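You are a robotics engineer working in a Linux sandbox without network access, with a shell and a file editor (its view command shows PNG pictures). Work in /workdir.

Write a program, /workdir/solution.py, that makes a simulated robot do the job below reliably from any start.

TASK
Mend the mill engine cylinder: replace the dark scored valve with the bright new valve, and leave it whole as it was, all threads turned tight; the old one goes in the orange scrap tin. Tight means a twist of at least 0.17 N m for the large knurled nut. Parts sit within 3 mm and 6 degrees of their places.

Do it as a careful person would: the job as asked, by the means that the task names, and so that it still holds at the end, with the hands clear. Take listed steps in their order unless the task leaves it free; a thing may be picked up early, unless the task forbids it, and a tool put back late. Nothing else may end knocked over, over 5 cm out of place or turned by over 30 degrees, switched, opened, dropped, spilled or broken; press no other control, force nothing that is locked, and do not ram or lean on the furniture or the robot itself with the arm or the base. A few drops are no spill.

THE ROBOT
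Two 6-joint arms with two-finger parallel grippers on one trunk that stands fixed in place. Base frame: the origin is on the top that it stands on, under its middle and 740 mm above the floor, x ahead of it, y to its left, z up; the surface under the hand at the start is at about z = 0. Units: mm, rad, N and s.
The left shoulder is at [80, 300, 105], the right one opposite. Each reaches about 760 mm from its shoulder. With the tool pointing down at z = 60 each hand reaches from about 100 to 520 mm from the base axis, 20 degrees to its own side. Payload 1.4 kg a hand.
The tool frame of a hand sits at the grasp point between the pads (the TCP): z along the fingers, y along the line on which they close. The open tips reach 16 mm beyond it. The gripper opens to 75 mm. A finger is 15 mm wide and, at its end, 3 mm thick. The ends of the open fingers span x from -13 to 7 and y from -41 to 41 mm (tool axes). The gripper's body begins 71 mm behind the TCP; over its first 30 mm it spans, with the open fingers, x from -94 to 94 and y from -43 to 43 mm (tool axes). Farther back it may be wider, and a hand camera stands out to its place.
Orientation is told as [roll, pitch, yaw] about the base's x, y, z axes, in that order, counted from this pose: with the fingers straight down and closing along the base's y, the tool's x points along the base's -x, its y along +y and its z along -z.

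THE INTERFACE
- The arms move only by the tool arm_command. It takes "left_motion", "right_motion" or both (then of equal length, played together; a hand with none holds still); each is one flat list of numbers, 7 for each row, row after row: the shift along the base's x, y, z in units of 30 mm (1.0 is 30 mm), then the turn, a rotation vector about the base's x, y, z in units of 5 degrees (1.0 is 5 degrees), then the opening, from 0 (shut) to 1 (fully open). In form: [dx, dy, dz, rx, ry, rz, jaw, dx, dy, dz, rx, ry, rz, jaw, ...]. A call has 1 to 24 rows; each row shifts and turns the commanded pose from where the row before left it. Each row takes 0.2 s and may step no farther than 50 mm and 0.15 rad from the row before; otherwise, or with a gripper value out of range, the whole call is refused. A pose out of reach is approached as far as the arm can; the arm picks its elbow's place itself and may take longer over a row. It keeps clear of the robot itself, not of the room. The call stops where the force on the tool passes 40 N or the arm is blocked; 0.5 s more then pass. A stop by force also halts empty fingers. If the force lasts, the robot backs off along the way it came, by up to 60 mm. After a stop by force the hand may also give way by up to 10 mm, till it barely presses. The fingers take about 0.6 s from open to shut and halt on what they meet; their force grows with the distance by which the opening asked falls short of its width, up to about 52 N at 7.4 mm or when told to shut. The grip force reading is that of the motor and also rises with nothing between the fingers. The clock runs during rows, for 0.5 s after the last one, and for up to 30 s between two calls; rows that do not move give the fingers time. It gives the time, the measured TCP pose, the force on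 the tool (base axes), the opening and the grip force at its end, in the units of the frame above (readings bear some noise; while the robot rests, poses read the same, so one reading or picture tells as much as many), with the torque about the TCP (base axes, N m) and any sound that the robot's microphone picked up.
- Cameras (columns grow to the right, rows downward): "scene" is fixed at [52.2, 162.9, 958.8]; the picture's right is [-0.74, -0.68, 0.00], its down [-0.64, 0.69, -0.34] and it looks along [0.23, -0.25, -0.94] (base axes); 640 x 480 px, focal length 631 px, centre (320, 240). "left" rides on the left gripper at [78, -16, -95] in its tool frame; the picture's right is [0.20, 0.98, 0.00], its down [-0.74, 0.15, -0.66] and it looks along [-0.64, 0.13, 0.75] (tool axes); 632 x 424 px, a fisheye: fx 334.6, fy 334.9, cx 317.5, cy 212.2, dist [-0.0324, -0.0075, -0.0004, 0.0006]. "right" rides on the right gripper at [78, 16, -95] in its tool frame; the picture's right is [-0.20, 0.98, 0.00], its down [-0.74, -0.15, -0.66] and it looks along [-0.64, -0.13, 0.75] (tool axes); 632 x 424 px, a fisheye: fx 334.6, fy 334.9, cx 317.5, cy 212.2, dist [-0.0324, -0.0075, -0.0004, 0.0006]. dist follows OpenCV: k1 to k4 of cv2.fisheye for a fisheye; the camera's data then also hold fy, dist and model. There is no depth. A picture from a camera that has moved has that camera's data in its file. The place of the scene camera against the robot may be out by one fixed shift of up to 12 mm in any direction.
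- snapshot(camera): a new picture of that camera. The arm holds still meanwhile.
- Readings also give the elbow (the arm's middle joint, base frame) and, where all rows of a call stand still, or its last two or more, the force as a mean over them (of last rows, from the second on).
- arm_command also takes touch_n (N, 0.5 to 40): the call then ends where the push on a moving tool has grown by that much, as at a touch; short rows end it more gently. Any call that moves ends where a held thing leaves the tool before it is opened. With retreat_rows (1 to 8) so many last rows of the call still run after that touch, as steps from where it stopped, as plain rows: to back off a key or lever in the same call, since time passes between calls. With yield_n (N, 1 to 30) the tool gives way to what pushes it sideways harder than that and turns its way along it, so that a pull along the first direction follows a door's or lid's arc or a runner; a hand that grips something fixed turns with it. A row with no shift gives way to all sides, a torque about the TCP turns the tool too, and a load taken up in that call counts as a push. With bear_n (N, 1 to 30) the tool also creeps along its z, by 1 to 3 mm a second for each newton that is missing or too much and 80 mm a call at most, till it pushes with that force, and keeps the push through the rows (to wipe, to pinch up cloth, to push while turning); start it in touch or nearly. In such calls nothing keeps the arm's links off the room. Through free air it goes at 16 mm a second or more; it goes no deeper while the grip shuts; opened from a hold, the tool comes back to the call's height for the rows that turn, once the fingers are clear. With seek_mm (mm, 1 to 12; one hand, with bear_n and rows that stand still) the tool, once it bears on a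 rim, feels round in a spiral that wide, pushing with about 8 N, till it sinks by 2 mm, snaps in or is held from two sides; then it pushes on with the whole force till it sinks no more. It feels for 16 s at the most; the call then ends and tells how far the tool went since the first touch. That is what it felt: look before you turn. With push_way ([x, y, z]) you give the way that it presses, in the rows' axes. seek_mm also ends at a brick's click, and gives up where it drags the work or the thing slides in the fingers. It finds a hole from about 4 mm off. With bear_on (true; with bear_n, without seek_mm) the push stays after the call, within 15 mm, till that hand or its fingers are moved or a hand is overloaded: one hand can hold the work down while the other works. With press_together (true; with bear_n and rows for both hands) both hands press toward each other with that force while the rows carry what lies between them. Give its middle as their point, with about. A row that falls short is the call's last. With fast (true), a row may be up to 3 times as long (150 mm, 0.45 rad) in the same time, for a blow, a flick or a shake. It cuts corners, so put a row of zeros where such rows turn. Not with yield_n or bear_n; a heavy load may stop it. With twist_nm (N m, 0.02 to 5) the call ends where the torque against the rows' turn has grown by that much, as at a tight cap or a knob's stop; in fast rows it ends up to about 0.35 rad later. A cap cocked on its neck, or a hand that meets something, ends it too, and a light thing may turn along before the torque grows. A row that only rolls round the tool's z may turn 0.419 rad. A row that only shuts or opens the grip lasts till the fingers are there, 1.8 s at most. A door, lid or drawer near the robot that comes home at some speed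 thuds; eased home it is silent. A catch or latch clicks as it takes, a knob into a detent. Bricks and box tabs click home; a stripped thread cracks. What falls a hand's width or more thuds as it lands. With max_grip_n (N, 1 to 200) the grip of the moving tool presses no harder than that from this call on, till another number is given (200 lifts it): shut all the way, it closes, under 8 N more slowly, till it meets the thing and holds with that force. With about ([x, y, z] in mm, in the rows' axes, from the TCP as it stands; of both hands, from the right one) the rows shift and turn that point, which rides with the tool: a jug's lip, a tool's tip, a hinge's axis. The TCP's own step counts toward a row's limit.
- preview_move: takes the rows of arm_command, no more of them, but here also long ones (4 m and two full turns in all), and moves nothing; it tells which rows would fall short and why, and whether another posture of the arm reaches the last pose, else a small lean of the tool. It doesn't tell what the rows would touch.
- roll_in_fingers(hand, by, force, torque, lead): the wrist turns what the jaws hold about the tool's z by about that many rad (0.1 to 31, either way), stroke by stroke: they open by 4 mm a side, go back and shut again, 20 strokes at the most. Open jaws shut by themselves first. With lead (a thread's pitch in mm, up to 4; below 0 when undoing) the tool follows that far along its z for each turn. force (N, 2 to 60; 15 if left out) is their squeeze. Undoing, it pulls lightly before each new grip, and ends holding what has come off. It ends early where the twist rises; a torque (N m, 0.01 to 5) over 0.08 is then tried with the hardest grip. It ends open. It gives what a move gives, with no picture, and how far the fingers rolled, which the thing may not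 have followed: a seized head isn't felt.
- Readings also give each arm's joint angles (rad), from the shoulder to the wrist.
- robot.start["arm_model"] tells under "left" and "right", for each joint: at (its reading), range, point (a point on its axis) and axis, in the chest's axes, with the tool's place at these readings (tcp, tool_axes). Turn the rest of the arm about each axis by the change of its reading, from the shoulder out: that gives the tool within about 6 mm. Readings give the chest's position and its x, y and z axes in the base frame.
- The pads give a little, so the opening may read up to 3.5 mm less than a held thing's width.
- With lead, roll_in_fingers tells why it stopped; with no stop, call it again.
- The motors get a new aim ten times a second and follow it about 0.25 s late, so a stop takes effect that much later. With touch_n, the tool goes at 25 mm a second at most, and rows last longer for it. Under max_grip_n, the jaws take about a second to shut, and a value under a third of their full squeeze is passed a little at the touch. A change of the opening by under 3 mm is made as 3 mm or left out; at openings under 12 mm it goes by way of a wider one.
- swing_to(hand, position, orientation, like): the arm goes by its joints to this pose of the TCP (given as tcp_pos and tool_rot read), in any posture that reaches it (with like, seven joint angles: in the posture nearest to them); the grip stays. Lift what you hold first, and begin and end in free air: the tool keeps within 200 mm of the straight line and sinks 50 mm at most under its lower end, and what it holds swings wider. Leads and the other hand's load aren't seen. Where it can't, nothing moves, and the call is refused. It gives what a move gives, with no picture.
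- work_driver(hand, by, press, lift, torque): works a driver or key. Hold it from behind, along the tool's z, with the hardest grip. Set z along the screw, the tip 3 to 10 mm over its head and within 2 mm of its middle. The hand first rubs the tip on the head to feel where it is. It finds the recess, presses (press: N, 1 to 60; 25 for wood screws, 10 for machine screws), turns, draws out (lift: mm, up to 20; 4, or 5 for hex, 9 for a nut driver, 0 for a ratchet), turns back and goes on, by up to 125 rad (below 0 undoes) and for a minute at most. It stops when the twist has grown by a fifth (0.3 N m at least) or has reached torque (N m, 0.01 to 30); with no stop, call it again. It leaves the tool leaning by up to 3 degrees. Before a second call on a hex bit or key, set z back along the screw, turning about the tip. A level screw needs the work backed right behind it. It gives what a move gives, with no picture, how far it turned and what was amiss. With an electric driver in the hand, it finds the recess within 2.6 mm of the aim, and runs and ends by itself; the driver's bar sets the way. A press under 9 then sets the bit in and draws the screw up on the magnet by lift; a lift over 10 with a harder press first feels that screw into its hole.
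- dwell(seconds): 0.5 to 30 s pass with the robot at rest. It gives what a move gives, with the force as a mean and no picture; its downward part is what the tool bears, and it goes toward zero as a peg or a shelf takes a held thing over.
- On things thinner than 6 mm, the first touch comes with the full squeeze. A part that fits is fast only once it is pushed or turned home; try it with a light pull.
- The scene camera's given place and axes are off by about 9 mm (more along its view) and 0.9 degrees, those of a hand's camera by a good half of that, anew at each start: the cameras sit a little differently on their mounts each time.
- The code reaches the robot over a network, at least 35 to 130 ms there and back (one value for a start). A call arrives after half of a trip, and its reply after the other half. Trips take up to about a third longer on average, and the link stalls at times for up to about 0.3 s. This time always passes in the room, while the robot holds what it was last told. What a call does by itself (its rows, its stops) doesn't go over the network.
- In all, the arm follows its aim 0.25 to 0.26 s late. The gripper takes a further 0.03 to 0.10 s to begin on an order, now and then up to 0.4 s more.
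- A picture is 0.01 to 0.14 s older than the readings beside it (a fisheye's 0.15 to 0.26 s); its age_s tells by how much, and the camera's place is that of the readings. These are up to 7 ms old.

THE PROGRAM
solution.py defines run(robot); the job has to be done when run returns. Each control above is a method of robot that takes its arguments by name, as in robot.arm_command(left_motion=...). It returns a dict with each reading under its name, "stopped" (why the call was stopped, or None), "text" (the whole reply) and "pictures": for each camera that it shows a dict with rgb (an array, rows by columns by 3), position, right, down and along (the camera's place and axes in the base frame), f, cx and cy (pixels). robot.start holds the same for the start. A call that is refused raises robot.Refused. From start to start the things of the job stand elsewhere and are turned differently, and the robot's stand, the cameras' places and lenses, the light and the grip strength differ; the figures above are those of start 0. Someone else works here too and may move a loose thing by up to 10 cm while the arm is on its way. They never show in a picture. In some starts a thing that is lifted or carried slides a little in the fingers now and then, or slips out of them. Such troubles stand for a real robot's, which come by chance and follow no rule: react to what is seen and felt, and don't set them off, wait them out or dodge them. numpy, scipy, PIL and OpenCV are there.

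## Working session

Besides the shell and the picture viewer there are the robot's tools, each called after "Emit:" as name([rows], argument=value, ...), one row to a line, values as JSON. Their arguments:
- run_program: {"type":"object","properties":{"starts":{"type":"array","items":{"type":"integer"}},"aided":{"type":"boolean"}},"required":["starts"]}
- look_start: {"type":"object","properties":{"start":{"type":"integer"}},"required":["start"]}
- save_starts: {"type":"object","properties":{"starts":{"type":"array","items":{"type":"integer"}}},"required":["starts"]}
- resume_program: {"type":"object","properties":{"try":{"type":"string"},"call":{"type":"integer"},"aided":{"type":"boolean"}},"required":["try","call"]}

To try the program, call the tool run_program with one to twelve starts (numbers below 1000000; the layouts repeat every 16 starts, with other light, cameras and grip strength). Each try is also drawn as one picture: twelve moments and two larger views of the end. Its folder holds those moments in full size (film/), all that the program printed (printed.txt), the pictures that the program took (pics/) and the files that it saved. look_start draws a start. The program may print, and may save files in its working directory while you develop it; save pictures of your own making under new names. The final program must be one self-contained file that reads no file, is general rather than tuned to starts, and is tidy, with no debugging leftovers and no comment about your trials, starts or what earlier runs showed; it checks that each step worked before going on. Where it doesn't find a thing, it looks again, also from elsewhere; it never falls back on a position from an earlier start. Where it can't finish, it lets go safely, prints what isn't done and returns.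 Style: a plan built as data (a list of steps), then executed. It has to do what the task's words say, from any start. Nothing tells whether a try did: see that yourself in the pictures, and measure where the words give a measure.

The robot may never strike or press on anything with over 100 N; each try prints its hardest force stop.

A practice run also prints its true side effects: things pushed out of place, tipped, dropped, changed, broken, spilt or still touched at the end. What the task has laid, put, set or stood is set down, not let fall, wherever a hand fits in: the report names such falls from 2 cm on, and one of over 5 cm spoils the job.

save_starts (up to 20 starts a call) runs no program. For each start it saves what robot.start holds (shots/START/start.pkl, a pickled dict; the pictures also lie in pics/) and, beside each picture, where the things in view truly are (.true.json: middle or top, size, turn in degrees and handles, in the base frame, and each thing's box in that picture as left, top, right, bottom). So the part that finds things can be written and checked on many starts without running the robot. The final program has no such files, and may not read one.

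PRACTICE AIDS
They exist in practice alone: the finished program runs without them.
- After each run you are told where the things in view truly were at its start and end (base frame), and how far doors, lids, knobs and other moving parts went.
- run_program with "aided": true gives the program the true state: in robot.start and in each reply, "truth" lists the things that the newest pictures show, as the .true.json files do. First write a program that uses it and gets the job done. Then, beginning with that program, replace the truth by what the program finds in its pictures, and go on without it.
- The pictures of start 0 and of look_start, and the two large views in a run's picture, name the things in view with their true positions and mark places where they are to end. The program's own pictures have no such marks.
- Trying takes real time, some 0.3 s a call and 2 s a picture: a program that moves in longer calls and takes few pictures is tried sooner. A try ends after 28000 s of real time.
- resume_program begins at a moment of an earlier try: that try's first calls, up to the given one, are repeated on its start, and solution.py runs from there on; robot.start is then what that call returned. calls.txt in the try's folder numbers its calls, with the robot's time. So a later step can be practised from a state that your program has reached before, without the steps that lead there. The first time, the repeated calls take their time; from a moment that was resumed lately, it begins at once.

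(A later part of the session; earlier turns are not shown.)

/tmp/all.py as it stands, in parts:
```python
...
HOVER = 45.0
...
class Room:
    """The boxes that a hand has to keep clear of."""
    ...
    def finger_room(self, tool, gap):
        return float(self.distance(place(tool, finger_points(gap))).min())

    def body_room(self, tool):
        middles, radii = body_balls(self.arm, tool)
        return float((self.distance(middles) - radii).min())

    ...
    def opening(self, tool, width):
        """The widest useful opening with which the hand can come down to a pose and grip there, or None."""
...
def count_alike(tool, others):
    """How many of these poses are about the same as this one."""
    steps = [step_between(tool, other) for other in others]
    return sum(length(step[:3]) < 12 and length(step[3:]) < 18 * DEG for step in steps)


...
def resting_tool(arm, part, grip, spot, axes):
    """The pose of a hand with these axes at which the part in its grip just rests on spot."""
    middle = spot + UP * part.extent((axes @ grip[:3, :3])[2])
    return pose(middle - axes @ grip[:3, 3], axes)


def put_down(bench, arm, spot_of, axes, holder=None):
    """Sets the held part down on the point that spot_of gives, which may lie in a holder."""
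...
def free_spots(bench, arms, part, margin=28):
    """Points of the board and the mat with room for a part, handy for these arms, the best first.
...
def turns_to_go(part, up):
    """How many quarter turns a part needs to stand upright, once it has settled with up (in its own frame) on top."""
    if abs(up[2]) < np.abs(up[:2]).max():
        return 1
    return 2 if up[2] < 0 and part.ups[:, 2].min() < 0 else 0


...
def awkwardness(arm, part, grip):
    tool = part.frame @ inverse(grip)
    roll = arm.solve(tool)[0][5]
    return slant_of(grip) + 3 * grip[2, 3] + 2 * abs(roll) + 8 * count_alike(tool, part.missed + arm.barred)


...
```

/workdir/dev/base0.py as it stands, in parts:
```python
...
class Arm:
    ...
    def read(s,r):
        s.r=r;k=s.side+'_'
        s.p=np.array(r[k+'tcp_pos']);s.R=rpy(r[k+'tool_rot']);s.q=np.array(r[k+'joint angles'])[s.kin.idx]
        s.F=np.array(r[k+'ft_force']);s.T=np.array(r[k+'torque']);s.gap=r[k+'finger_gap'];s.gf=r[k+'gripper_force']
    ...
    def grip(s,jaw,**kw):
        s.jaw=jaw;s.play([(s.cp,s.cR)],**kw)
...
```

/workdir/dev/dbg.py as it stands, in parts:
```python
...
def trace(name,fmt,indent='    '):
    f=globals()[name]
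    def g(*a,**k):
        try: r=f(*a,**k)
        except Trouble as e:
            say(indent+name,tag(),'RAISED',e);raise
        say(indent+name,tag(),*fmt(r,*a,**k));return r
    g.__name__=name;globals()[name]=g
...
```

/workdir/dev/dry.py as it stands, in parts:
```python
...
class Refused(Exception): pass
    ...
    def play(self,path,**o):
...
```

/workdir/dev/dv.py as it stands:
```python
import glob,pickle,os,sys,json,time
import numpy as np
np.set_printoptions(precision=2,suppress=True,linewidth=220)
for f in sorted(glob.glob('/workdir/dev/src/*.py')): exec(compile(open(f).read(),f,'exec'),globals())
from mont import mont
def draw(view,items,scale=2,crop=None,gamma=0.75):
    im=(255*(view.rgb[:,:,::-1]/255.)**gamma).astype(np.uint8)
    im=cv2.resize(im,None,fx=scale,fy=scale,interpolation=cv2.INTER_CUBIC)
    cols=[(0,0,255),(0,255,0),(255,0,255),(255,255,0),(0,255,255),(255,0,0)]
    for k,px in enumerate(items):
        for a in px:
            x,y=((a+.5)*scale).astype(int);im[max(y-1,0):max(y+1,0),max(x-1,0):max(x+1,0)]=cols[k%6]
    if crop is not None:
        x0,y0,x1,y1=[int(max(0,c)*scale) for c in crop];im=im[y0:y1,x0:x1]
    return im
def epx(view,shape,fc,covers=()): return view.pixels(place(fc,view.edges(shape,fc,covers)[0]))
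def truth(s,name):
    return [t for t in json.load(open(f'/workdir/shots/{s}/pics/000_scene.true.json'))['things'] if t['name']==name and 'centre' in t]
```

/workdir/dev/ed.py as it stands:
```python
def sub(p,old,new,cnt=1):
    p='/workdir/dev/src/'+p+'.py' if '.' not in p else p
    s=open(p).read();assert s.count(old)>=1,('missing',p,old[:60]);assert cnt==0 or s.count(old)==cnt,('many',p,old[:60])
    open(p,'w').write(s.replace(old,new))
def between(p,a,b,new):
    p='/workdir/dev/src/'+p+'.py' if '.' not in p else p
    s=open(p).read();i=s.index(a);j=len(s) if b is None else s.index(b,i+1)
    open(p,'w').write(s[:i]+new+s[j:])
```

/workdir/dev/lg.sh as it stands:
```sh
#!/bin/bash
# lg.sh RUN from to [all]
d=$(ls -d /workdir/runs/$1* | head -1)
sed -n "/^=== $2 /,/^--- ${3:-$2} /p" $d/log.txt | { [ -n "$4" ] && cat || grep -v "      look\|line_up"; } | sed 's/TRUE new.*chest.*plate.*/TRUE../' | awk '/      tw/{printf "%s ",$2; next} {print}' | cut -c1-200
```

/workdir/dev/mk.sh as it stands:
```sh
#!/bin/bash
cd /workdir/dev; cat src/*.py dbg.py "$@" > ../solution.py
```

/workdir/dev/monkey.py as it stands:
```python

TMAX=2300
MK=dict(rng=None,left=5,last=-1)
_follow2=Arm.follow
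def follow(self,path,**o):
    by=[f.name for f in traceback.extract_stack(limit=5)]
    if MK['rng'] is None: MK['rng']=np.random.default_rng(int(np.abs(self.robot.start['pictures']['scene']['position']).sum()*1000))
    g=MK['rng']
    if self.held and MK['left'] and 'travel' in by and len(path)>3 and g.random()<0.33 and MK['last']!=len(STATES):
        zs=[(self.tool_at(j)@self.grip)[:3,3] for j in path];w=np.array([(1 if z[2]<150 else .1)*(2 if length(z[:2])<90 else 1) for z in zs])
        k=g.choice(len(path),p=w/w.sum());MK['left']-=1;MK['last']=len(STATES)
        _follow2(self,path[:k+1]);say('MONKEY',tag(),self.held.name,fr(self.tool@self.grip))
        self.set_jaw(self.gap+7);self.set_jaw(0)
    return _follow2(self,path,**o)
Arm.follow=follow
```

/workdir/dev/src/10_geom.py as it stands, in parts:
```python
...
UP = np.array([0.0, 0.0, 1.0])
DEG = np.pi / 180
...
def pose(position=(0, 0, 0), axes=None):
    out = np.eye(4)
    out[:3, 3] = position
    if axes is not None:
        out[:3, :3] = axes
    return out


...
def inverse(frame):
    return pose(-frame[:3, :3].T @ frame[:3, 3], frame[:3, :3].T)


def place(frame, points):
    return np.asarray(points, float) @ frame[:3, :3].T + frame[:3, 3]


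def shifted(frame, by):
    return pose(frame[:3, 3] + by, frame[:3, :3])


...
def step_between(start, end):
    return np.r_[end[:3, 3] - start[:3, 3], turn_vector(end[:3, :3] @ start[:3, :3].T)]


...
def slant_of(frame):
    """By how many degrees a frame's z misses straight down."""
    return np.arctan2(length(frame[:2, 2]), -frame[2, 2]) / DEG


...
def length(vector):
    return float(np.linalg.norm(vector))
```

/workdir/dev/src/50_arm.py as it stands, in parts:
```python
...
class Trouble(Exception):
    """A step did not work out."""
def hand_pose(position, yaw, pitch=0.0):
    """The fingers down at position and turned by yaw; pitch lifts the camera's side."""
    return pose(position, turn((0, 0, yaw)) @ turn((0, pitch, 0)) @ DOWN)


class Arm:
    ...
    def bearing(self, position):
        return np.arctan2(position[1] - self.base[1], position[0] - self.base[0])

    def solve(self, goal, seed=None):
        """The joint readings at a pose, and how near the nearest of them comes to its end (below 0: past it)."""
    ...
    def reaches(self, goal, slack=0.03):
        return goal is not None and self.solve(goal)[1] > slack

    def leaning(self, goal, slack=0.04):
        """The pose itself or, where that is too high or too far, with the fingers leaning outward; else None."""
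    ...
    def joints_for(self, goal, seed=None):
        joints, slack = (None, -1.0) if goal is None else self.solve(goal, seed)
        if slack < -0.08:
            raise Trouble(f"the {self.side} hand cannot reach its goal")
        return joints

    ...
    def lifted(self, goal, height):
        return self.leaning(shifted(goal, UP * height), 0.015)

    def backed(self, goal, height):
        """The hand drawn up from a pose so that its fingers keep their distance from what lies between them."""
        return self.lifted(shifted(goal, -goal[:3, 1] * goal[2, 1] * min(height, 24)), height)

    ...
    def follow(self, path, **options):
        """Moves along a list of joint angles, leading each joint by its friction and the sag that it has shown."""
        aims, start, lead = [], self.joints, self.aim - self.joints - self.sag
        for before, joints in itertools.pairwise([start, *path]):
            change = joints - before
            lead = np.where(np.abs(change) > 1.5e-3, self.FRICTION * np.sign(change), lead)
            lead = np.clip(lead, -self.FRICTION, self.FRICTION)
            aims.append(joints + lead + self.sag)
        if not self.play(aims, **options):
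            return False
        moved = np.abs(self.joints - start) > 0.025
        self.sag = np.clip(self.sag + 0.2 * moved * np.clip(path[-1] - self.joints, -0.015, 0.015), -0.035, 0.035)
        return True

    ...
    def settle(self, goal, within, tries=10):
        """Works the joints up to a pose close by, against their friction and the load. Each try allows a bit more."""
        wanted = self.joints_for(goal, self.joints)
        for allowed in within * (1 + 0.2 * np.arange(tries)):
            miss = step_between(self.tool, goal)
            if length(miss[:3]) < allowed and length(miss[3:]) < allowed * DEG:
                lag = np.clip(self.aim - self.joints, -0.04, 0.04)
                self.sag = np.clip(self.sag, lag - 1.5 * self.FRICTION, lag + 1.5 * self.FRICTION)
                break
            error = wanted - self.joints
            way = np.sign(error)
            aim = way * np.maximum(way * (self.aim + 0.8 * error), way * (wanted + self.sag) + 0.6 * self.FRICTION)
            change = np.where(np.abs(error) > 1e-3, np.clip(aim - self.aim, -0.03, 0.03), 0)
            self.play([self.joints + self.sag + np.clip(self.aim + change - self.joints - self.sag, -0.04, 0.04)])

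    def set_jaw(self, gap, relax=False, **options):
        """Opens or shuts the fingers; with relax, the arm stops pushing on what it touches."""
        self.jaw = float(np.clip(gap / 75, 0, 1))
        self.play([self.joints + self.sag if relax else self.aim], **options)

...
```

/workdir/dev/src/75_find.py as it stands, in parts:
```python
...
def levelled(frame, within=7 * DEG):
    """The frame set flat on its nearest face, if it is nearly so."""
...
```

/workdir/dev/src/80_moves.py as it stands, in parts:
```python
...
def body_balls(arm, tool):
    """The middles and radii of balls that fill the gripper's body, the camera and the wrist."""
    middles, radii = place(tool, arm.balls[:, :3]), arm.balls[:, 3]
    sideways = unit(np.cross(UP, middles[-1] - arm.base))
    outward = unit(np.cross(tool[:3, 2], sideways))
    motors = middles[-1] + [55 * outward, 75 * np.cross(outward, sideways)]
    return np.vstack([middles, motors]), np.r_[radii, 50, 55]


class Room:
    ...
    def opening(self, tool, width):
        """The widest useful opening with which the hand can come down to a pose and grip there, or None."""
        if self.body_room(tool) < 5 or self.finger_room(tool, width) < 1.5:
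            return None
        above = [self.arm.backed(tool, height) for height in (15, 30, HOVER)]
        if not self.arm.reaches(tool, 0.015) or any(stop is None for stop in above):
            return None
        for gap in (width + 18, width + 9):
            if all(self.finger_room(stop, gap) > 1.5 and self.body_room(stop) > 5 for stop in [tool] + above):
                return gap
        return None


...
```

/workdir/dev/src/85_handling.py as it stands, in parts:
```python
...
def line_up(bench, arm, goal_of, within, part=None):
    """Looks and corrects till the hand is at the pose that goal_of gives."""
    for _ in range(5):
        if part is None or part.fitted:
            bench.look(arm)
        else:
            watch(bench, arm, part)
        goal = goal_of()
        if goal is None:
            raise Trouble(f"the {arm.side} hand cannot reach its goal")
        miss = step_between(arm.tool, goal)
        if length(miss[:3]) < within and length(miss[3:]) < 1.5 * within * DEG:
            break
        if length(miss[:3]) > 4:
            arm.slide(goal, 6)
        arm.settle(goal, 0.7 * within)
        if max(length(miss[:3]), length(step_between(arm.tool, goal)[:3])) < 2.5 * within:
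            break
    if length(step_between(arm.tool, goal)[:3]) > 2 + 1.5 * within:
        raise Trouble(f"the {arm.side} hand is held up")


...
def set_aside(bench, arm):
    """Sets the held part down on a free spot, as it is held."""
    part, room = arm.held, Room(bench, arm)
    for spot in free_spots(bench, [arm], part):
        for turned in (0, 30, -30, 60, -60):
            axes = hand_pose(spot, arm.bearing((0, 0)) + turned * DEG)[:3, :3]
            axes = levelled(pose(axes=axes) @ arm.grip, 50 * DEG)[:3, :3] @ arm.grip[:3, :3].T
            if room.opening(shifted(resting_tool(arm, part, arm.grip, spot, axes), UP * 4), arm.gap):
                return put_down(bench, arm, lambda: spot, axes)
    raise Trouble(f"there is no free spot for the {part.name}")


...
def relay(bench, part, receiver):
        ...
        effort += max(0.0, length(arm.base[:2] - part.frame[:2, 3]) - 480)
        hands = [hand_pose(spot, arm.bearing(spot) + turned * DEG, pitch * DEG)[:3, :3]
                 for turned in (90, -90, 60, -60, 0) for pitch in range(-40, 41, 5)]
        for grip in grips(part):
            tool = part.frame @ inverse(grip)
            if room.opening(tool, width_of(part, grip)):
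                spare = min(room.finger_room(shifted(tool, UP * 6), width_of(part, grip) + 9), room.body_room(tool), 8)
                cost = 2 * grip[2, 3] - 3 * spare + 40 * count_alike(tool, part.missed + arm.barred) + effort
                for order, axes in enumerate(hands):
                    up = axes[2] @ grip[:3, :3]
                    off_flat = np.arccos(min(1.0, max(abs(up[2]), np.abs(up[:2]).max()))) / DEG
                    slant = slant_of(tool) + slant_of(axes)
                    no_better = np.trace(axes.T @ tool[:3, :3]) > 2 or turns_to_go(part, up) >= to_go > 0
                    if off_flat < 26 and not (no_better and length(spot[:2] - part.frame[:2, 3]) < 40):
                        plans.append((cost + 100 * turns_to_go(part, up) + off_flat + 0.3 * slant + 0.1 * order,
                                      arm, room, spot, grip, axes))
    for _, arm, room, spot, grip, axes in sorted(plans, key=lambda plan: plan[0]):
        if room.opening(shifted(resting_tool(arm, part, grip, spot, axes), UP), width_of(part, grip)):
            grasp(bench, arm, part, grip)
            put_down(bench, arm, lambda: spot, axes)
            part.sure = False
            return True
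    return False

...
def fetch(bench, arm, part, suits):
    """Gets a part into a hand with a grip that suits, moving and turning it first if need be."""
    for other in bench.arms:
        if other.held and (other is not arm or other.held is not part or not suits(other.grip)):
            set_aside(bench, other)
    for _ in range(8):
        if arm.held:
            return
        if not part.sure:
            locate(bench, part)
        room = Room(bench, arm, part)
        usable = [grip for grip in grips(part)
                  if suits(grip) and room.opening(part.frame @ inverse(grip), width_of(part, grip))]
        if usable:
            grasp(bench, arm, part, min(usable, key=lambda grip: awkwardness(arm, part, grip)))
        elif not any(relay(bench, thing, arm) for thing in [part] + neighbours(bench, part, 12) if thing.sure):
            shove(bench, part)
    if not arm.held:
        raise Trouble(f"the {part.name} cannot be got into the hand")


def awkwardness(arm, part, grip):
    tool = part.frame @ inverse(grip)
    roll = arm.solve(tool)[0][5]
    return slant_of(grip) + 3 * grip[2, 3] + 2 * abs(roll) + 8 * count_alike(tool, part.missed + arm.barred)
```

View /tmp/a.png

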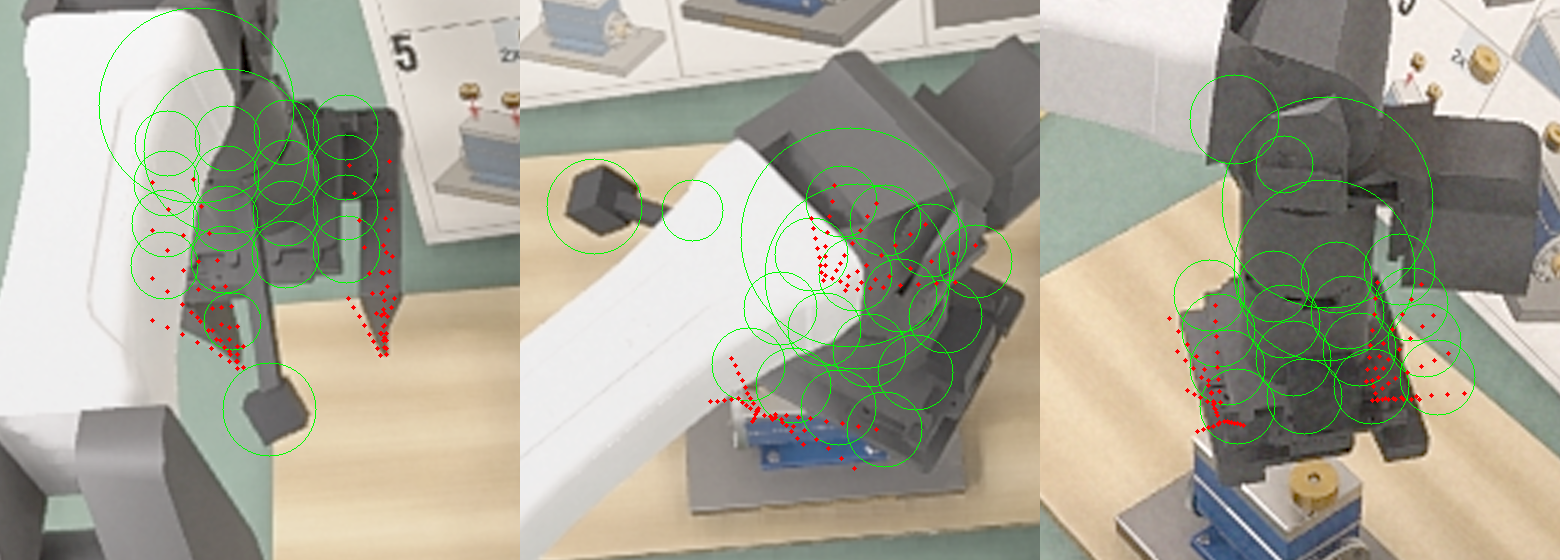

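```bash
cd /workdir/dev; cp -r src old/src_029; cat > /tmp/p.py <<'EOF'
exec(open('ed.py').read())
# corners of the finger carriers
sub('80_moves','''    """The middles and radii of balls that fill the gripper's body, the camera and the wrist."""
    middles, radii = place(tool, arm.balls[:, :3]), arm.balls[:, 3]
''','''    """The middles and radii of balls that fill the gripper's body with its corners, the camera and the wrist."""
    balls = np.vstack([[(x, y, -64, 4) for x in (-91, -72) for y in (-54, -36, 36, 54)], arm.balls])
    middles, radii = place(tool, balls[:, :3]), balls[:, 3]
''')
between('85_handling','    part, room = arm.held, Room(bench, arm)\n    for spot in free_spots','    raise Trouble(f"there is no free spot','''    part, room = arm.held, Room(bench, arm)
    for spare, spot, turned in itertools.product((16, 5), free_spots(bench, [arm], part), (0, 30, -30, 60, -60)):
        axes = hand_pose(spot, arm.bearing((0, 0)) + turned * DEG)[:3, :3]
        axes = levelled(pose(axes=axes) @ arm.grip, 50 * DEG)[:3, :3] @ arm.grip[:3, :3].T
        tool = resting_tool(arm, part, arm.grip, spot, axes)
        if room.body_room(tool) > spare and room.opening(shifted(tool, UP * 4), arm.gap):
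            return put_down(bench, arm, lambda: spot, axes)
''')
sub('85_handling','key=lambda grip: awkwardness(arm, part, grip)','key=lambda grip: awkwardness(room, part, grip)')
between('85_handling','def awkwardness(',None,'''def awkwardness(room, part, grip):
    tool = part.frame @ inverse(grip)
    roll, again = room.arm.solve(tool)[0][5], count_alike(tool, part.missed + room.arm.barred)
    return slant_of(grip) + 3 * grip[2, 3] + 2 * abs(roll) + 8 * again - 0.6 * min(room.body_room(tool), 15)
''')
# lifted never None
sub('50_arm','''        return self.leaning(shifted(goal, UP * height), 0.015)
''','''        """A pose raised by height, with the fingers leaning outward where that helps to reach it."""
        raised = shifted(goal, UP * height)
        leant = self.leaning(raised, 0.015)
        return raised if leant is None else leant
''')
sub('80_moves','''        above = [self.arm.backed(tool, height) for height in (15, 30, HOVER)]
        if not self.arm.reaches(tool, 0.015) or any(stop is None for stop in above):
            return None
        for gap in (width + 18, width + 9):
            if all(self.finger_room(stop, gap) > 1.5 and self.body_room(stop) > 5 for stop in [tool] + above):
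''','''        if not self.arm.reaches(tool, 0.015):
            return None
        stops = [self.arm.backed(tool, height) for height in (0, 15, 30, HOVER)]
        if not all(self.arm.reaches(stop, 0.015) and self.body_room(stop) > 5 for stop in stops):
            return None
        for gap in (width + 18, width + 9):
            if all(self.finger_room(stop, gap) > 1.5 for stop in stops):
''')
sub('80_moves','''        if self.body_room(tool) < 5 or self.finger_room(tool, width) < 1.5:
            return None
        if not self.arm.reaches(tool, 0.015):
''','''        if self.body_room(tool) < 5 or self.finger_room(tool, width) < 1.5 or not self.arm.reaches(tool, 0.015):
''')
sub('85_handling','''        if goal is None:
            raise Trouble(f"the {arm.side} hand cannot reach its goal")
''','')
sub('50_arm','return goal is not None and self.solve(goal)[1] > slack','return self.solve(goal)[1] > slack')
# relay
sub('85_handling','''                for order, axes in enumerate(hands):
''','''                cannot_tip = to_go > 0 and abs(grip[1, 2]) > 0.5
                for order, axes in enumerate(hands):
''')
sub('85_handling','''no_better = np.trace(axes.T @ tool[:3, :3]) > 2 or turns_to_go(part, up) >= to_go > 0''','''no_better = np.trace(axes.T @ tool[:3, :3]) > 2 or cannot_tip''')
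sub('85_handling','''plans.append((cost + 100 * turns_to_go(part, up) + off_flat + 0.3 * slant + 0.1 * order,
                                      arm, room, spot, grip, axes))''','''left_over = 100 * turns_to_go(part, up) + 30 * cannot_tip + off_flat
                        plans.append((cost + left_over + 0.3 * slant + 0.1 * order, arm, room, spot, grip, axes))''')
# settle learns the sag
between('50_arm','        wanted = self.joints_for(goal, self.joints)\n        for allowed','    def set_jaw(','''        wanted = self.joints_for(goal, self.joints)
        for allowed in within * (1 + 0.2 * np.arange(tries)):
            miss, error = step_between(self.tool, goal), wanted - self.joints
            if length(miss[:3]) < allowed and length(miss[3:]) < allowed * DEG:
                break
            way, before, neutral = np.sign(error), self.joints, self.joints + self.sag
            aim = way * np.maximum(way * (self.aim + 0.8 * error), way * (neutral + error) + 0.6 * self.FRICTION)
            change = np.where(np.abs(error) > 1e-3, np.clip(aim - self.aim, -0.03, 0.03), 0)
            self.play([np.clip(self.aim + change, neutral - 0.04, neutral + 0.04)])
            gave = way * (self.joints - before) > 2.5e-3
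            self.learn_sag(0.5 * gave * (self.aim - self.joints - self.sag - way * self.FRICTION))

    def learn_sag(self, change):
        self.sag = np.clip(self.sag + np.clip(change, -0.008, 0.008), -0.03, 0.03)

''')
sub('50_arm',"        self.sag = np.clip(self.sag + 0.2 * moved * np.clip(path[-1] - self.joints, -0.015, 0.015), -0.035, 0.035)\n","        self.learn_sag(0.2 * moved * np.clip(path[-1] - self.joints, -0.015, 0.015))\n")
EOF
python /tmp/p.py; grep -n "reaches(" src/*.py | cut -c1-150; awk 'length>120{print FILENAME": "FNR": "length}' src/*.py; ./mk.sh; (OMP_NUM_THREADS=1 timeout 550 python dry.py 0 1 2 3 4 5 6 7 > /tmp/d1.txt 2>&1 &) ; OMP_NUM_THREADS=1 timeout 550 python dry.py 8 9 10 11 12 13 14 15 > /tmp/d2.txt 2>&1; sleep 25; cut -c1-330 /tmp/d1.txt /tmp/d2.txt
```

```text
src/50_arm.py:103:    def reaches(self, goal, slack=0.03):
src/80_moves.py:76:        if self.body_room(tool) < 5 or self.finger_room(tool, width) < 1.5 or not self.arm.reaches(tool, 0.015):
src/80_moves.py:79:        if not all(self.arm.reaches(stop, 0.015) and self.body_room(stop) > 5 for stop in stops):
src/90_job.py:109:    return squarely and upright and all(arm.reaches(seat_tool(arm, part, grip, height), 0.0)
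0 OK 653s cpu 8 rea>l[-120, -30] fro>l[-120, 30] pla>l[-130, 120] che>l[0, 120] see tin l see new r old>l[200, 75]/26 new>r[150, -40] see new l see tin l see old r
1 OK 599s cpu 7 rea>l[-120, 30] fro>l[-20, 100] pla>l[-130, 120] che>l[60, 120] see tin l old>l[200, 75]/5 see new l see tin l see old l
2 OK 598s cpu 6 rea>l[-120, -40] fro>l[-120, 20] pla>l[-130, 110] che>l[-30, -130] see tin l old>l[200, 75]/20 see new l see tin l see old l
3 OK 600s cpu 6 rea>l[-120, -40] fro>l[-120, 20] pla>l[-130, 110] che>l[-10, 120] see tin l old>l[200, 75]/20 see new l grasp new/10+0 see tin l see old l
4 OK 598s cpu 6 rea>l[-120, -40] fro>l[-120, 20] pla>l[-130, 110] che>l[-30, -130] see tin l old>l[164, 71]/17 see new l see tin l see old l
5 OK 635s cpu 9 rea>l[-120, -40] fro>l[-120, 20] pla>l[-130, 110] che>l[-30, -130] see tin l old>l[200, 75]/20 see new l grasp new/30+0 new>l[-220, -20]/40 see new l see tin l see old l
6 OK 598s cpu 6 rea>l[-120, -40] fro>l[-120, 20] pla>l[-130, 110] che>l[-30, -130] see tin l old>l[200, 75]/20 see new l see tin l see old l
7 OK 673s cpu 10 rea>l[-120, -40] fro>l[-120, 20] pla>l[-130, 110] che>l[-30, -130] see tin l old>l[200, 75]/20 see new l grasp new/40+0 new>l[-220, -20]/40 see new l grasp new/35+0 new>l[-220, -20]/40 see new l see tin l see old l
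8 OK 599s cpu 6 rea>l[-120, -40] fro>l[-120, 20] pla>l[-130, 110] che>l[-30, -130] see tin l old>l[200, 75]/20 see new l see tin l see old l
9 OK 601s cpu 6 rea>l[-120, -40] fro>l[-120, 20] pla>l[-130, 110] che>l[-30, -130] see tin l old>l[153, 67]/9 see new l grasp new/32+0 see tin l see old l
10 OK 597s cpu 6 rea>l[-120, -20] fro>l[-120, 40] pla>l[10, -130] che>l[-100, 120] see tin l old>l[200, 75]/10 see new l grasp new/10+0 see tin l see old l
11 OK 631s cpu 8 rea>l[-120, 10] fro>l[-120, 70] pla>l[-50, 120] che>l[60, 120] see tin l old>l[200, 75]/17 see new l grasp new/5+0 new>l[-220, 80]/5 see new l see tin l see old l
12 OK 598s cpu 6 rea>l[-120, -40] fro>l[-120, 20] pla>l[-130, 110] che>l[-30, -130] see tin l old>l[200, 75]/20 see new l see tin l see old l
13 OK 600s cpu 6 rea>l[-120, -40] fro>l[-120, 20] pla>l[-130, 110] che>l[-30, -130] see tin l old>l[200, 75]/20 see new l grasp new/10+0 see tin l see old l
14 OK 597s cpu 6 rea>l[-120, -20] fro>l[-120, 40] pla>l[10, -130] che>l[-100, 120] see tin l old>l[151, 66] see new l see tin l see old l
15 OK 596s cpu 7 rea>l[120, -40] fro>l[-120, 30] pla>l[-110, 120] che>l[10, 120] see tin l old>l[200, 75] see new l see tin l see old l
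```

```bash
cd /workdir/dev; ./mk.sh monkey.py
```

```text
(no output)
```

Emit:
run_program(starts=[224,229,231,233,235,238,239,243], aided=true)

```text
start 224: the program ran to its end; ended at 1214 s after 972 calls; force stops 0; side effects: none; picture: runs/030_start224/film.png
truly, at the start (base frame, mm): bright new valve middle [236.0, -209.0, 21.0], turned 66.0 degrees; blue valve chest middle [240.0, 25.0, 92.0], turned -90.0 degrees; bright chest plate middle [240.0, 25.0, 107.0], turned -90.0 degrees; large knurled nut middle [240.0, 54.0, 118.0], turned -90.0 degrees; large knurled nut middle [240.0, -4.0, 118.0], turned -90.0 degrees; orange scrap tin top [315.0, -175.0, 16.0], turned -90.0 degrees; orange scrap tin middle [315.0, -175.0, 23.0], turned -90.0 degrees; yellow duster middle [279.0, 506.0, 13.0], its own corners [[166.0, 430.0, 1.0], [383.0, 436.0, 1.0], [379.0, 591.0, 1.0], [178.0, 590.0, 1.0]], 40% lying open; valve leaflet middle [565.0, 66.0, 133.0], turned -85.0 degrees; valve repair board middle [295.0, 25.0, 6.0], turned -90.0 degrees; blue mill cylinder middle [240.0, 25.0, 68.0], turned -90.0 degrees
truly, at the end (base frame, mm): blue valve chest middle [240.0, 25.0, 92.0], turned -91.0 degrees; bright chest plate middle [240.0, 25.0, 107.0], turned -91.0 degrees; large knurled nut middle [241.0, 54.0, 118.0], turned -110.0 degrees; large knurled nut middle [240.0, -4.0, 118.0], turned -89.0 degrees; dark scored valve middle [317.0, -179.0, 25.0], turned -62.0 degrees; orange scrap tin top [315.0, -175.0, 16.0], turned -90.0 degrees; orange scrap tin middle [315.0, -175.0, 23.0], turned -90.0 degrees; yellow duster middle [279.0, 506.0, 13.0], its own corners [[166.0, 430.0, 1.0], [383.0, 436.0, 1.0], [379.0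, 591.0, 1.0], [178.0, 590.0, 1.0]], 40% lying open; blue mill cylinder middle [240.0, 25.0, 68.0], turned -90.0 degrees
take_off: the front nut slipped out of the fingers
screw_on: the front nut slipped out of the fingers
The cylinder is mended.

start 229: the program ran to its end; ended at 1201 s after 978 calls; force stops 0; side effects: none; picture: runs/030_start229/film.png
truly, at the start (base frame, mm): bright new valve middle [197.0, -118.0, 11.0], turned 110.0 degrees; blue valve chest middle [290.0, 75.0, 92.0], turned -90.0 degrees; bright chest plate middle [290.0, 75.0, 107.0], turned -90.0 degrees; large knurled nut middle [290.0, 104.0, 118.0], turned -90.0 degrees; large knurled nut middle [290.0, 46.0, 118.0], turned -90.0 degrees; orange scrap tin top [365.0, -125.0, 16.0], turned -90.0 degrees; orange scrap tin middle [365.0, -125.0, 23.0], turned -90.0 degrees; valve repair board middle [345.0, 75.0, 6.0], turned -90.0 degrees; blue mill cylinder middle [290.0, 75.0, 68.0], turned -90.0 degrees; yellow duster middle [329.0, 556.0, 13.0], its own corners [[216.0, 480.0, 1.0], [433.0, 486.0, 1.0], [429.0, 641.0, 1.0], [228.0, 640.0, 1.0]], 40% lying open; valve leaflet middle [613.0, 42.0, 133.0], turned -94.0 degrees
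truly, at the end (base frame, mm): blue valve chest middle [290.0, 75.0, 92.0], turned -90.0 degrees; bright chest plate middle [290.0, 75.0, 107.0], turned -90.0 degrees; large knurled nut middle [290.0, 46.0, 118.0], turned -92.0 degrees; dark scored valve middle [368.0, -131.0, 25.0], turned -54.0 degrees; orange scrap tin top [365.0, -125.0, 16.0], turned -90.0 degrees; blue mill cylinder middle [290.0, 75.0, 68.0], turned -90.0 degrees; orange scrap tin middle [365.0, -125.0, 23.0], turned -90.0 degrees; valve repair board middle [345.0, 75.0, 6.0], turned -90.0 degrees
put_back: the new valve slipped out of the fingers
put_back: the plate has slid in the fingers
put_back: the plate slipped out of the fingers
screw_on: the front nut slipped out of the fingers
screw_on: the front nut slipped out of the fingers
The cylinder is mended.

start 231: the program ran to its end; ended at 1282 s after 1039 calls; force stops 0; side effects: none; picture: runs/030_start231/film.png
truly, at the start (base frame, mm): bright new valve middle [181.0, -44.0, 9.0], turned 11.0 degrees; blue valve chest middle [290.0, 75.0, 92.0], turned -90.0 degrees; bright chest plate middle [290.0, 75.0, 107.0], turned -90.0 degrees; large knurled nut middle [290.0, 104.0, 118.0], turned -90.0 degrees; large knurled nut middle [290.0, 46.0, 118.0], turned -90.0 degrees; orange scrap tin top [365.0, -125.0, 16.0], turned -90.0 degrees; orange scrap tin middle [365.0, -125.0, 23.0], turned -90.0 degrees; valve repair board middle [345.0, 75.0, 6.0], turned -90.0 degrees; blue mill cylinder middle [290.0, 75.0, 68.0], turned -90.0 degrees; yellow duster middle [329.0, 556.0, 13.0], its own corners [[216.0, 480.0, 1.0], [433.0, 486.0, 1.0], [429.0, 641.0, 1.0], [228.0, 640.0, 1.0]], 40% lying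 open; valve leaflet middle [615.0, 51.0, 133.0], turned -86.0 degrees
truly, at the end (base frame, mm): blue valve chest middle [290.0, 75.0, 92.0], turned -90.0 degrees; bright chest plate middle [290.0, 76.0, 107.0], turned -90.0 degrees; large knurled nut middle [290.0, 104.0, 118.0], turned -107.0 degrees; large knurled nut middle [290.0, 46.0, 118.0], turned -129.0 degrees; dark scored valve middle [385.0, -137.0, 28.0], turned -175.0 degrees; orange scrap tin top [365.0, -125.0, 16.0], turned -90.0 degrees; blue mill cylinder middle [290.0, 75.0, 68.0], turned -90.0 degrees; orange scrap tin middle [365.0, -125.0, 23.0], turned -90.0 degrees; yellow duster middle [329.0, 556.0, 13.0], its own corners [[216.0, 480.0, 1.0], [433.0, 486.0, 1.0], [429.0, 641.0, 1.0], [228.0, 640.0, 1.0]], 40% lying open; valve repair board middle [345.0, 75.0, 6.0], turned -90.0 degrees
take_off: the front nut slipped out of the fingers
scrap: the old valve slipped out of the fingers
put_back: the new valve slipped out of the fingers
put_back: the new valve slipped out of the fingers
screw_on: the front nut slipped out of the fingers
The cylinder is mended.

start 233: the program ran to its end; ended at 1097 s after 865 calls; force stops 0; side effects: none; picture: runs/030_start233/film.png
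truly, at the start (base frame, mm): bright new valve middle [208.0, -19.0, 15.0], turned -138.0 degrees; blue valve chest middle [290.0, 75.0, 92.0], turned -90.0 degrees; bright chest plate middle [290.0, 75.0, 107.0], turned -90.0 degrees; large knurled nut middle [290.0, 104.0, 118.0], turned -90.0 degrees; large knurled nut middle [290.0, 46.0, 118.0], turned -90.0 degrees; orange scrap tin top [357.0, -78.0, 16.0], turned 170.0 degrees; orange scrap tin middle [357.0, -78.0, 23.0], turned 170.0 degrees; valve repair board middle [345.0, 75.0, 6.0], turned -90.0 degrees; blue mill cylinder middle [290.0, 75.0, 68.0], turned -90.0 degrees; yellow duster middle [329.0, 556.0, 13.0], its own corners [[216.0, 480.0, 1.0], [433.0, 486.0, 1.0], [429.0, 641.0, 1.0], [228.0, 640.0, 1.0]], 40% lying open; valve leaflet middle [617.0, 80.0, 133.0], turned -91.0 degrees
truly, at the end (base frame, mm): blue valve chest middle [290.0, 76.0, 92.0], turned -91.0 degrees; bright chest plate middle [290.0, 76.0, 107.0], turned -91.0 degrees; large knurled nut middle [290.0, 104.0, 118.0], turned -113.0 degrees; large knurled nut middle [290.0, 46.0, 118.0], turned 9.0 degrees; dark scored valve middle [360.0, -83.0, 25.0], turned -52.0 degrees; orange scrap tin top [357.0, -78.0, 16.0], turned 170.0 degrees; blue mill cylinder middle [290.0, 75.0, 68.0], turned -90.0 degrees; orange scrap tin middle [357.0, -78.0, 23.0], turned 170.0 degrees; valve repair board middle [345.0, 75.0, 6.0], turned -90.0 degrees; yellow duster middle [329.0, 556.0, 13.0], its own corners [[216.0, 480.0, 1.0], [433.0, 486.0, 1.0], [429.0, 641.0, 1.0], [228.0, 640.0, 1.0]], 40% lying open
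take_off: the front nut slipped out of the fingers
take_off: the chest slipped out of the fingers
put_back: the new valve slipped out of the fingers
put_back: the right hand has no free way
put_back: the plate slipped out of the fingers
The cylinder is mended.

start 235: the program ran to its end; ended at 1101 s after 860 calls; force stops 0; side effects: none; picture: runs/030_start235/film.png
truly, at the start (base frame, mm): bright new valve middle [130.0, -130.0, 21.0], turned -99.0 degrees; blue valve chest middle [190.0, 25.0, 92.0], turned -90.0 degrees; bright chest plate middle [190.0, 25.0, 107.0], turned -90.0 degrees; large knurled nut middle [190.0, 54.0, 118.0], turned -90.0 degrees; large knurled nut middle [190.0, -4.0, 118.0], turned -90.0 degrees; orange scrap tin top [265.0, -175.0, 16.0], turned -90.0 degrees; orange scrap tin middle [265.0, -175.0, 23.0], turned -90.0 degrees; valve leaflet middle [512.0, 64.0, 133.0], turned -87.0 degrees; yellow duster middle [229.0, 506.0, 13.0], its own corners [[116.0, 430.0, 1.0], [333.0, 436.0, 1.0], [329.0, 591.0, 1.0], [128.0, 590.0, 1.0]], 40% lying open; valve repair board middle [245.0, 25.0, 6.0], turned -90.0 degrees; blue mill cylinder middle [190.0, 25.0, 68.0], turned -90.0 degrees
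truly, at the end (base frame, mm): blue valve chest middle [190.0, 26.0, 92.0], turned -90.0 degrees; bright chest plate middle [191.0, 25.0, 107.0], turned -90.0 degrees; large knurled nut middle [190.0, 54.0, 118.0], turned -128.0 degrees; large knurled nut middle [190.0, -4.0, 118.0], turned -109.0 degrees; dark scored valve middle [274.0, -182.0, 25.0], turned -66.0 degrees; orange scrap tin top [265.0, -175.0, 16.0], turned -90.0 degrees; orange scrap tin middle [265.0, -175.0, 23.0], turned -90.0 degrees; yellow duster middle [229.0, 506.0, 13.0], its own corners [[116.0, 430.0, 1.0], [333.0, 436.0, 1.0], [329.0, 591.0, 1.0], [128.0, 590.0, 1.0]], 40% lying open; blue mill cylinder middle [190.0, 25.0, 68.0], turned -90.0 degrees
take_off: the plate slipped out of the fingers
put_back: the left hand has no free way
put_back: the left hand has no free way
put_back: the new valve slipped out of the fingers
put_back: the chest slipped out of the fingers
The cylinder is mended.

start 238: the program ran to its end; ended at 958 s after 777 calls; force stops 0; side effects: lv worn was dropped, not set down; picture: runs/030_start238/film.png
truly, at the start (base frame, mm): bright new valve middle [228.0, -97.0, 21.0], turned 62.0 degrees; blue valve chest middle [290.0, 125.0, 92.0], turned -90.0 degrees; bright chest plate middle [290.0, 125.0, 107.0], turned -90.0 degrees; large knurled nut middle [290.0, 154.0, 118.0], turned -90.0 degrees; large knurled nut middle [290.0, 96.0, 118.0], turned -90.0 degrees; orange scrap tin top [356.0, -26.0, 16.0], turned -3.0 degrees; valve repair board middle [345.0, 125.0, 6.0], turned -90.0 degrees; blue mill cylinder middle [290.0, 125.0, 68.0], turned -90.0 degrees; valve leaflet middle [610.0, 139.0, 133.0], turned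 -88.0 degrees; orange scrap tin middle [356.0, -26.0, 23.0], turned -3.0 degrees; yellow duster middle [329.0, 606.0, 13.0], its own corners [[216.0, 530.0, 1.0], [433.0, 536.0, 1.0], [429.0, 691.0, 1.0], [228.0, 690.0, 1.0]], 40% lying open
truly, at the end (base frame, mm): blue valve chest middle [290.0, 126.0, 92.0], turned -90.0 degrees; bright chest plate middle [290.0, 125.0, 107.0], turned -91.0 degrees; large knurled nut middle [290.0, 154.0, 118.0], turned -80.0 degrees; large knurled nut middle [290.0, 96.0, 118.0], turned -113.0 degrees; dark scored valve middle [387.0, -44.0, 25.0], turned -44.0 degrees; orange scrap tin top [358.0, -27.0, 16.0], turned -3.0 degrees; blue mill cylinder middle [290.0, 125.0, 68.0], turned -90.0 degrees; valve repair board middle [345.0, 125.0, 6.0], turned -90.0 degrees
scrap: the old valve slipped out of the fingers
put_back: the new valve does not sit right
The cylinder is mended.

start 239: the program ran to its end; ended at 827 s after 456 calls; force stops 0; side effects: none; picture: runs/030_start239/film.png
truly, at the start (base frame, mm): bright new valve middle [129.0, 16.0, 9.0], turned -61.0 degrees; blue valve chest middle [240.0, 175.0, 92.0], turned -90.0 degrees; bright chest plate middle [240.0, 175.0, 107.0], turned -90.0 degrees; large knurled nut middle [240.0, 204.0, 118.0], turned -90.0 degrees; large knurled nut middle [240.0, 146.0, 118.0], turned -90.0 degrees; orange scrap tin top [315.0, -25.0, 16.0], turned -90.0 degrees; valve leaflet middle [554.0, 300.0, 133.0], turned -88.0 degrees; valve repair board middle [295.0, 175.0, 6.0], turned -90.0 degrees; blue mill cylinder middle [240.0, 175.0, 68.0], turned -90.0 degrees; orange scrap tin middle [315.0, -25.0, 23.0], turned -90.0 degrees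; yellow duster middle [279.0, 656.0, 13.0], its own corners [[166.0, 580.0, 1.0], [383.0, 586.0, 1.0], [379.0, 741.0, 1.0], [178.0, 740.0, 1.0]], 40% lying open
truly, at the end (base frame, mm): bright new valve middle [129.0, 16.0, 9.0], turned -61.0 degrees; blue valve chest middle [240.0, 175.0, 92.0], turned -90.0 degrees; bright chest plate middle [240.0, 175.0, 107.0], turned -90.0 degrees; large knurled nut middle [240.0, 146.0, 118.0], turned -90.0 degrees; orange scrap tin top [315.0, -25.0, 16.0], turned -90.0 degrees; blue mill cylinder middle [240.0, 175.0, 68.0], turned -90.0 degrees; valve repair board middle [295.0, 175.0, 6.0], turned -90.0 degrees; valve leaflet middle [554.0, 300.0, 133.0], turned -88.0 degrees
take_off: the rear nut slipped out of the fingers
take_off: the rear nut is nowhere to be seen
take_off: the rear nut is nowhere to be seen
take_off: the rear nut is nowhere to be seen
take_off: the rear nut is nowhere to be seen
take_off: the rear nut is nowhere to be seen
take_off: the rear nut is nowhere to be seen
take_off: the rear nut is nowhere to be seen
Not done: take off the rear nut; take off the front nut; take off the plate; take off the chest; lay the old valve in the tin; seat the new valve; put the chest back; put the plate back; screw the rear nut on tight; screw the front nut on tight; see that the old valve is in the tin

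start 243: the program ran to its end; ended at 1074 s after 892 calls; force stops 0; side effects: none; picture: runs/030_start243/film.png
truly, at the start (base frame, mm): bright new valve middle [204.0, 56.0, 9.0], turned -177.0 degrees; blue valve chest middle [290.0, 75.0, 92.0], turned -90.0 degrees; bright chest plate middle [290.0, 75.0, 107.0], turned -90.0 degrees; large knurled nut middle [290.0, 104.0, 118.0], turned -90.0 degrees; large knurled nut middle [290.0, 46.0, 118.0], turned -90.0 degrees; orange scrap tin top [365.0, -125.0, 16.0], turned -90.0 degrees; orange scrap tin middle [365.0, -125.0, 23.0], turned -90.0 degrees; valve repair board middle [345.0, 75.0, 6.0], turned -90.0 degrees; blue mill cylinder middle [290.0, 75.0, 68.0], turned -90.0 degrees; yellow duster middle [329.0, 556.0, 13.0], its own corners [[216.0, 480.0, 1.0], [433.0, 486.0, 1.0], [429.0, 641.0, 1.0], [228.0, 640.0, 1.0]], 40% lying open; valve leaflet middle [619.0, 103.0, 133.0], turned -89.0 degrees
truly, at the end (base frame, mm): blue valve chest middle [290.0, 76.0, 92.0], turned -90.0 degrees; bright chest plate middle [290.0, 75.0, 107.0], turned -90.0 degrees; large knurled nut middle [290.0, 104.0, 118.0], turned -127.0 degrees; large knurled nut middle [290.0, 46.0, 118.0], turned -115.0 degrees; dark scored valve middle [367.0, -129.0, 25.0], turned -144.0 degrees; orange scrap tin top [365.0, -125.0, 16.0], turned -90.0 degrees; blue mill cylinder middle [290.0, 75.0, 68.0], turned -90.0 degrees; orange scrap tin middle [365.0, -125.0, 23.0], turned -90.0 degrees; valve repair board middle [345.0, 75.0, 6.0], turned -90.0 degrees
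take_off: the rear nut slipped out of the fingers
take_off: the front nut slipped out of the fingers
take_off: the plate slipped out of the fingers
scrap: the old valve slipped out of the fingers
screw_on: the rear nut slipped out of the fingers
The cylinder is mended.
```

```bash
cd /workdir/dev; for r in 029_start212 029_start213; do ./lg.sh $r 6 6 | grep -v "watch\|work_out" | sed -n '/slipped/,$p' | cut -c1-130 | head -8; done; ./lg.sh 030_start239 2 2 | grep -v "stroke\|close_on" | sed -n '/MONKEY/,$p' | cut -c1-150 | head -12; for r in 030_start233 030_start235; do grep -B6 -A3 "PRINT.*no free way" /workdir/runs/$r/log.txt | grep -v "look\|line_up\|watch" | cut -c1-150; echo; done
```

```text
  put_down #287 t=383 RAISED the old valve slipped out of the fingers
PRINT #287 t=383 scrap: the old valve slipped out of the fingers
    let_go #288 t=384 l p[ 37.   18.8 169.2] z[6.5 6. ] yaw9 F[-1.  1. -2.] Tz0.01 gap17.9/0
  inspect #289 t=386 old valve [39.1 20.1 34.8] None [ 39.1  20.1 154.8]/8.5/8.7 
  inspect #295 t=399 old valve [ 23.1 116.9  20.5] left [ 20.4 118.9  20.5]/76.6/0.0 
    close_on #308 t=416 l p[ 21.9 118.5  33.8] z[0.  0.2] yaw77 F[ 1. -0.  0.] Tz0.00 gap21.3/58 
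  grasp #310 t=418 old valve l p[ 22.4 119.7  82.2] z[0.4 0.6] yaw77 F[-1.  2. -1.] Tz-0.01 gap21.3/58 
    touch_down #314 t=424 2.1 l p[163.4  70.1  43. ] z[13.2 10.5] yaw38 F[ 1. -2.  3.] Tz-0.02 gap21.3/58 [166.1  71.8  29.8]/37.6
  put_down #283 t=362 RAISED the old valve slipped out of the fingers
PRINT #283 t=362 scrap: the old valve slipped out of the fingers
    let_go #284 t=363 l p[  8.5   4.1 186.8] z[5.5 5.2] yaw2 F[ 1.  1. -0.] Tz-0.03 gap17.9/0
  inspect #287 t=365 old valve [10.7  5.4 90.5] None [ 10.7   5.4 172.4]/1.2/7.7 
  inspect #295 t=383 old valve [  96.7 -129.1    8.5] left [  95.5 -132.9   11. ]/94.7/90.0 
    close_on #304 t=397 l p[  97.7 -132.6   24.3] z[-19.6  -1.9] yaw5 F[-1.  2.  1.] Tz-0.01 gap22.8/56 
  grasp #306 t=399 old valve l p[  98.4 -133.7   65.6] z[-15.2  -0.6] yaw5 F[-1.  2. -2.] Tz0.00 gap22.8/56 
    touch_down #310 t=406 3.9 l p[198.8  72.   46.1] z[18. 13.] yaw36 F[ 1. -1.  2.] Tz-0.01 gap22.8/56 [203.7  75.6  33.8]/126.0/
MONKEY #107 t=130 rear nut [ 68.6   8.3 205.8]/131.0/18.5
  put_down #109 t=132 RAISED the rear nut slipped out of the fingers
PRINT #109 t=132 take_off: the rear nut slipped out of the fingers
    let_go #110 t=133 l p[ 66.6   5.5 216.4] z[10.8 14.6] yaw130 F[ 0.  0. -1.] Tz-0.04 gap18.1/0
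  inspect #113 t=139 rear nut [68.8  8.2 32.8] None [ 68.8   8.2 205.7]/131.0/18.5 TRUE nut[29,0,118]/0/0
    work_out_pose #120 t=156 2 [ 156.7 -113.9   10.3]/-92.0/108.9 0.51 sup 34
    work_out_pose #120 t=156 2 [ 160.3 -111.4    9.7]/30.1/0.4 0.60 sup 103
  inspect #120 t=156 rear nut [ 158.3 -110.1    6.5] None [ 68.8   8.2 205.7]/131.0/18.5 TRUE nut[29,0,118]/0/0
    calibrate_mount #146 t=201 0.77 [ 0.4  3.6 -4.3 -0.1  0.4 -0.2]
PRINT #170 t=243 take_off: the rear nut is nowhere to be seen
    let_go #171 t=245 r p[ -1.3   0.2 161. ] z[-22.4   9.8] yaw71 F[ 1. -0.  0.] Tz0.01 gap63.2/0
  inspect #175 t=256 rear nut [68.8  8.2 32.8] None [ 68.8   8.2 205.7]/131.0/18.5 TRUE nut[29,0,118]/0/0
    calibrate_mount #375 t=489 0.82 [ 2.   1.3  3.  -0.  -0.2  0.5]
  inspect #382 t=500 RAISED the right hand has no free way
PRINT #382 t=500 put_back: the right hand has no free way
  inspect #387 t=513 new valve [ 48.1 -35.9  34.8] None [ 48.1 -35.9 144.9]/-26.7/16.7 TRUE new[24,-218,9]/160/0

  put_down #301 t=379 l p[202.3  79.4  90.6] z[22.8 10.4] yaw25 F[ 2. -2.  1.] Tz-0.03 gap35.5/0 TRUE new[155,-60,21]/-9/0 chest[-207,62,22]/27/0 plat
--- 6 True #302 t=379 cyl [191.9  25.9] -91.0 off [ 13  12  -9   1  44 -47   0   0   0   0   0   0] TRUE new[155,-60,21]/-9/0 chest[-207,62,22]/27/0 p
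=== 7 put_back new valve #302 t=379 real 714
  inspect #303 t=380 RAISED the left hand has no free way
PRINT #303 t=380 put_back: the left hand has no free way
  inspect #303 t=380 RAISED the left hand has no free way
PRINT #303 t=380 put_back: the left hand has no free way
    work_out_pose #309 t=398 2 [154.9 -60.   20.7]/170.6/1.8 0.53 sup 74
```

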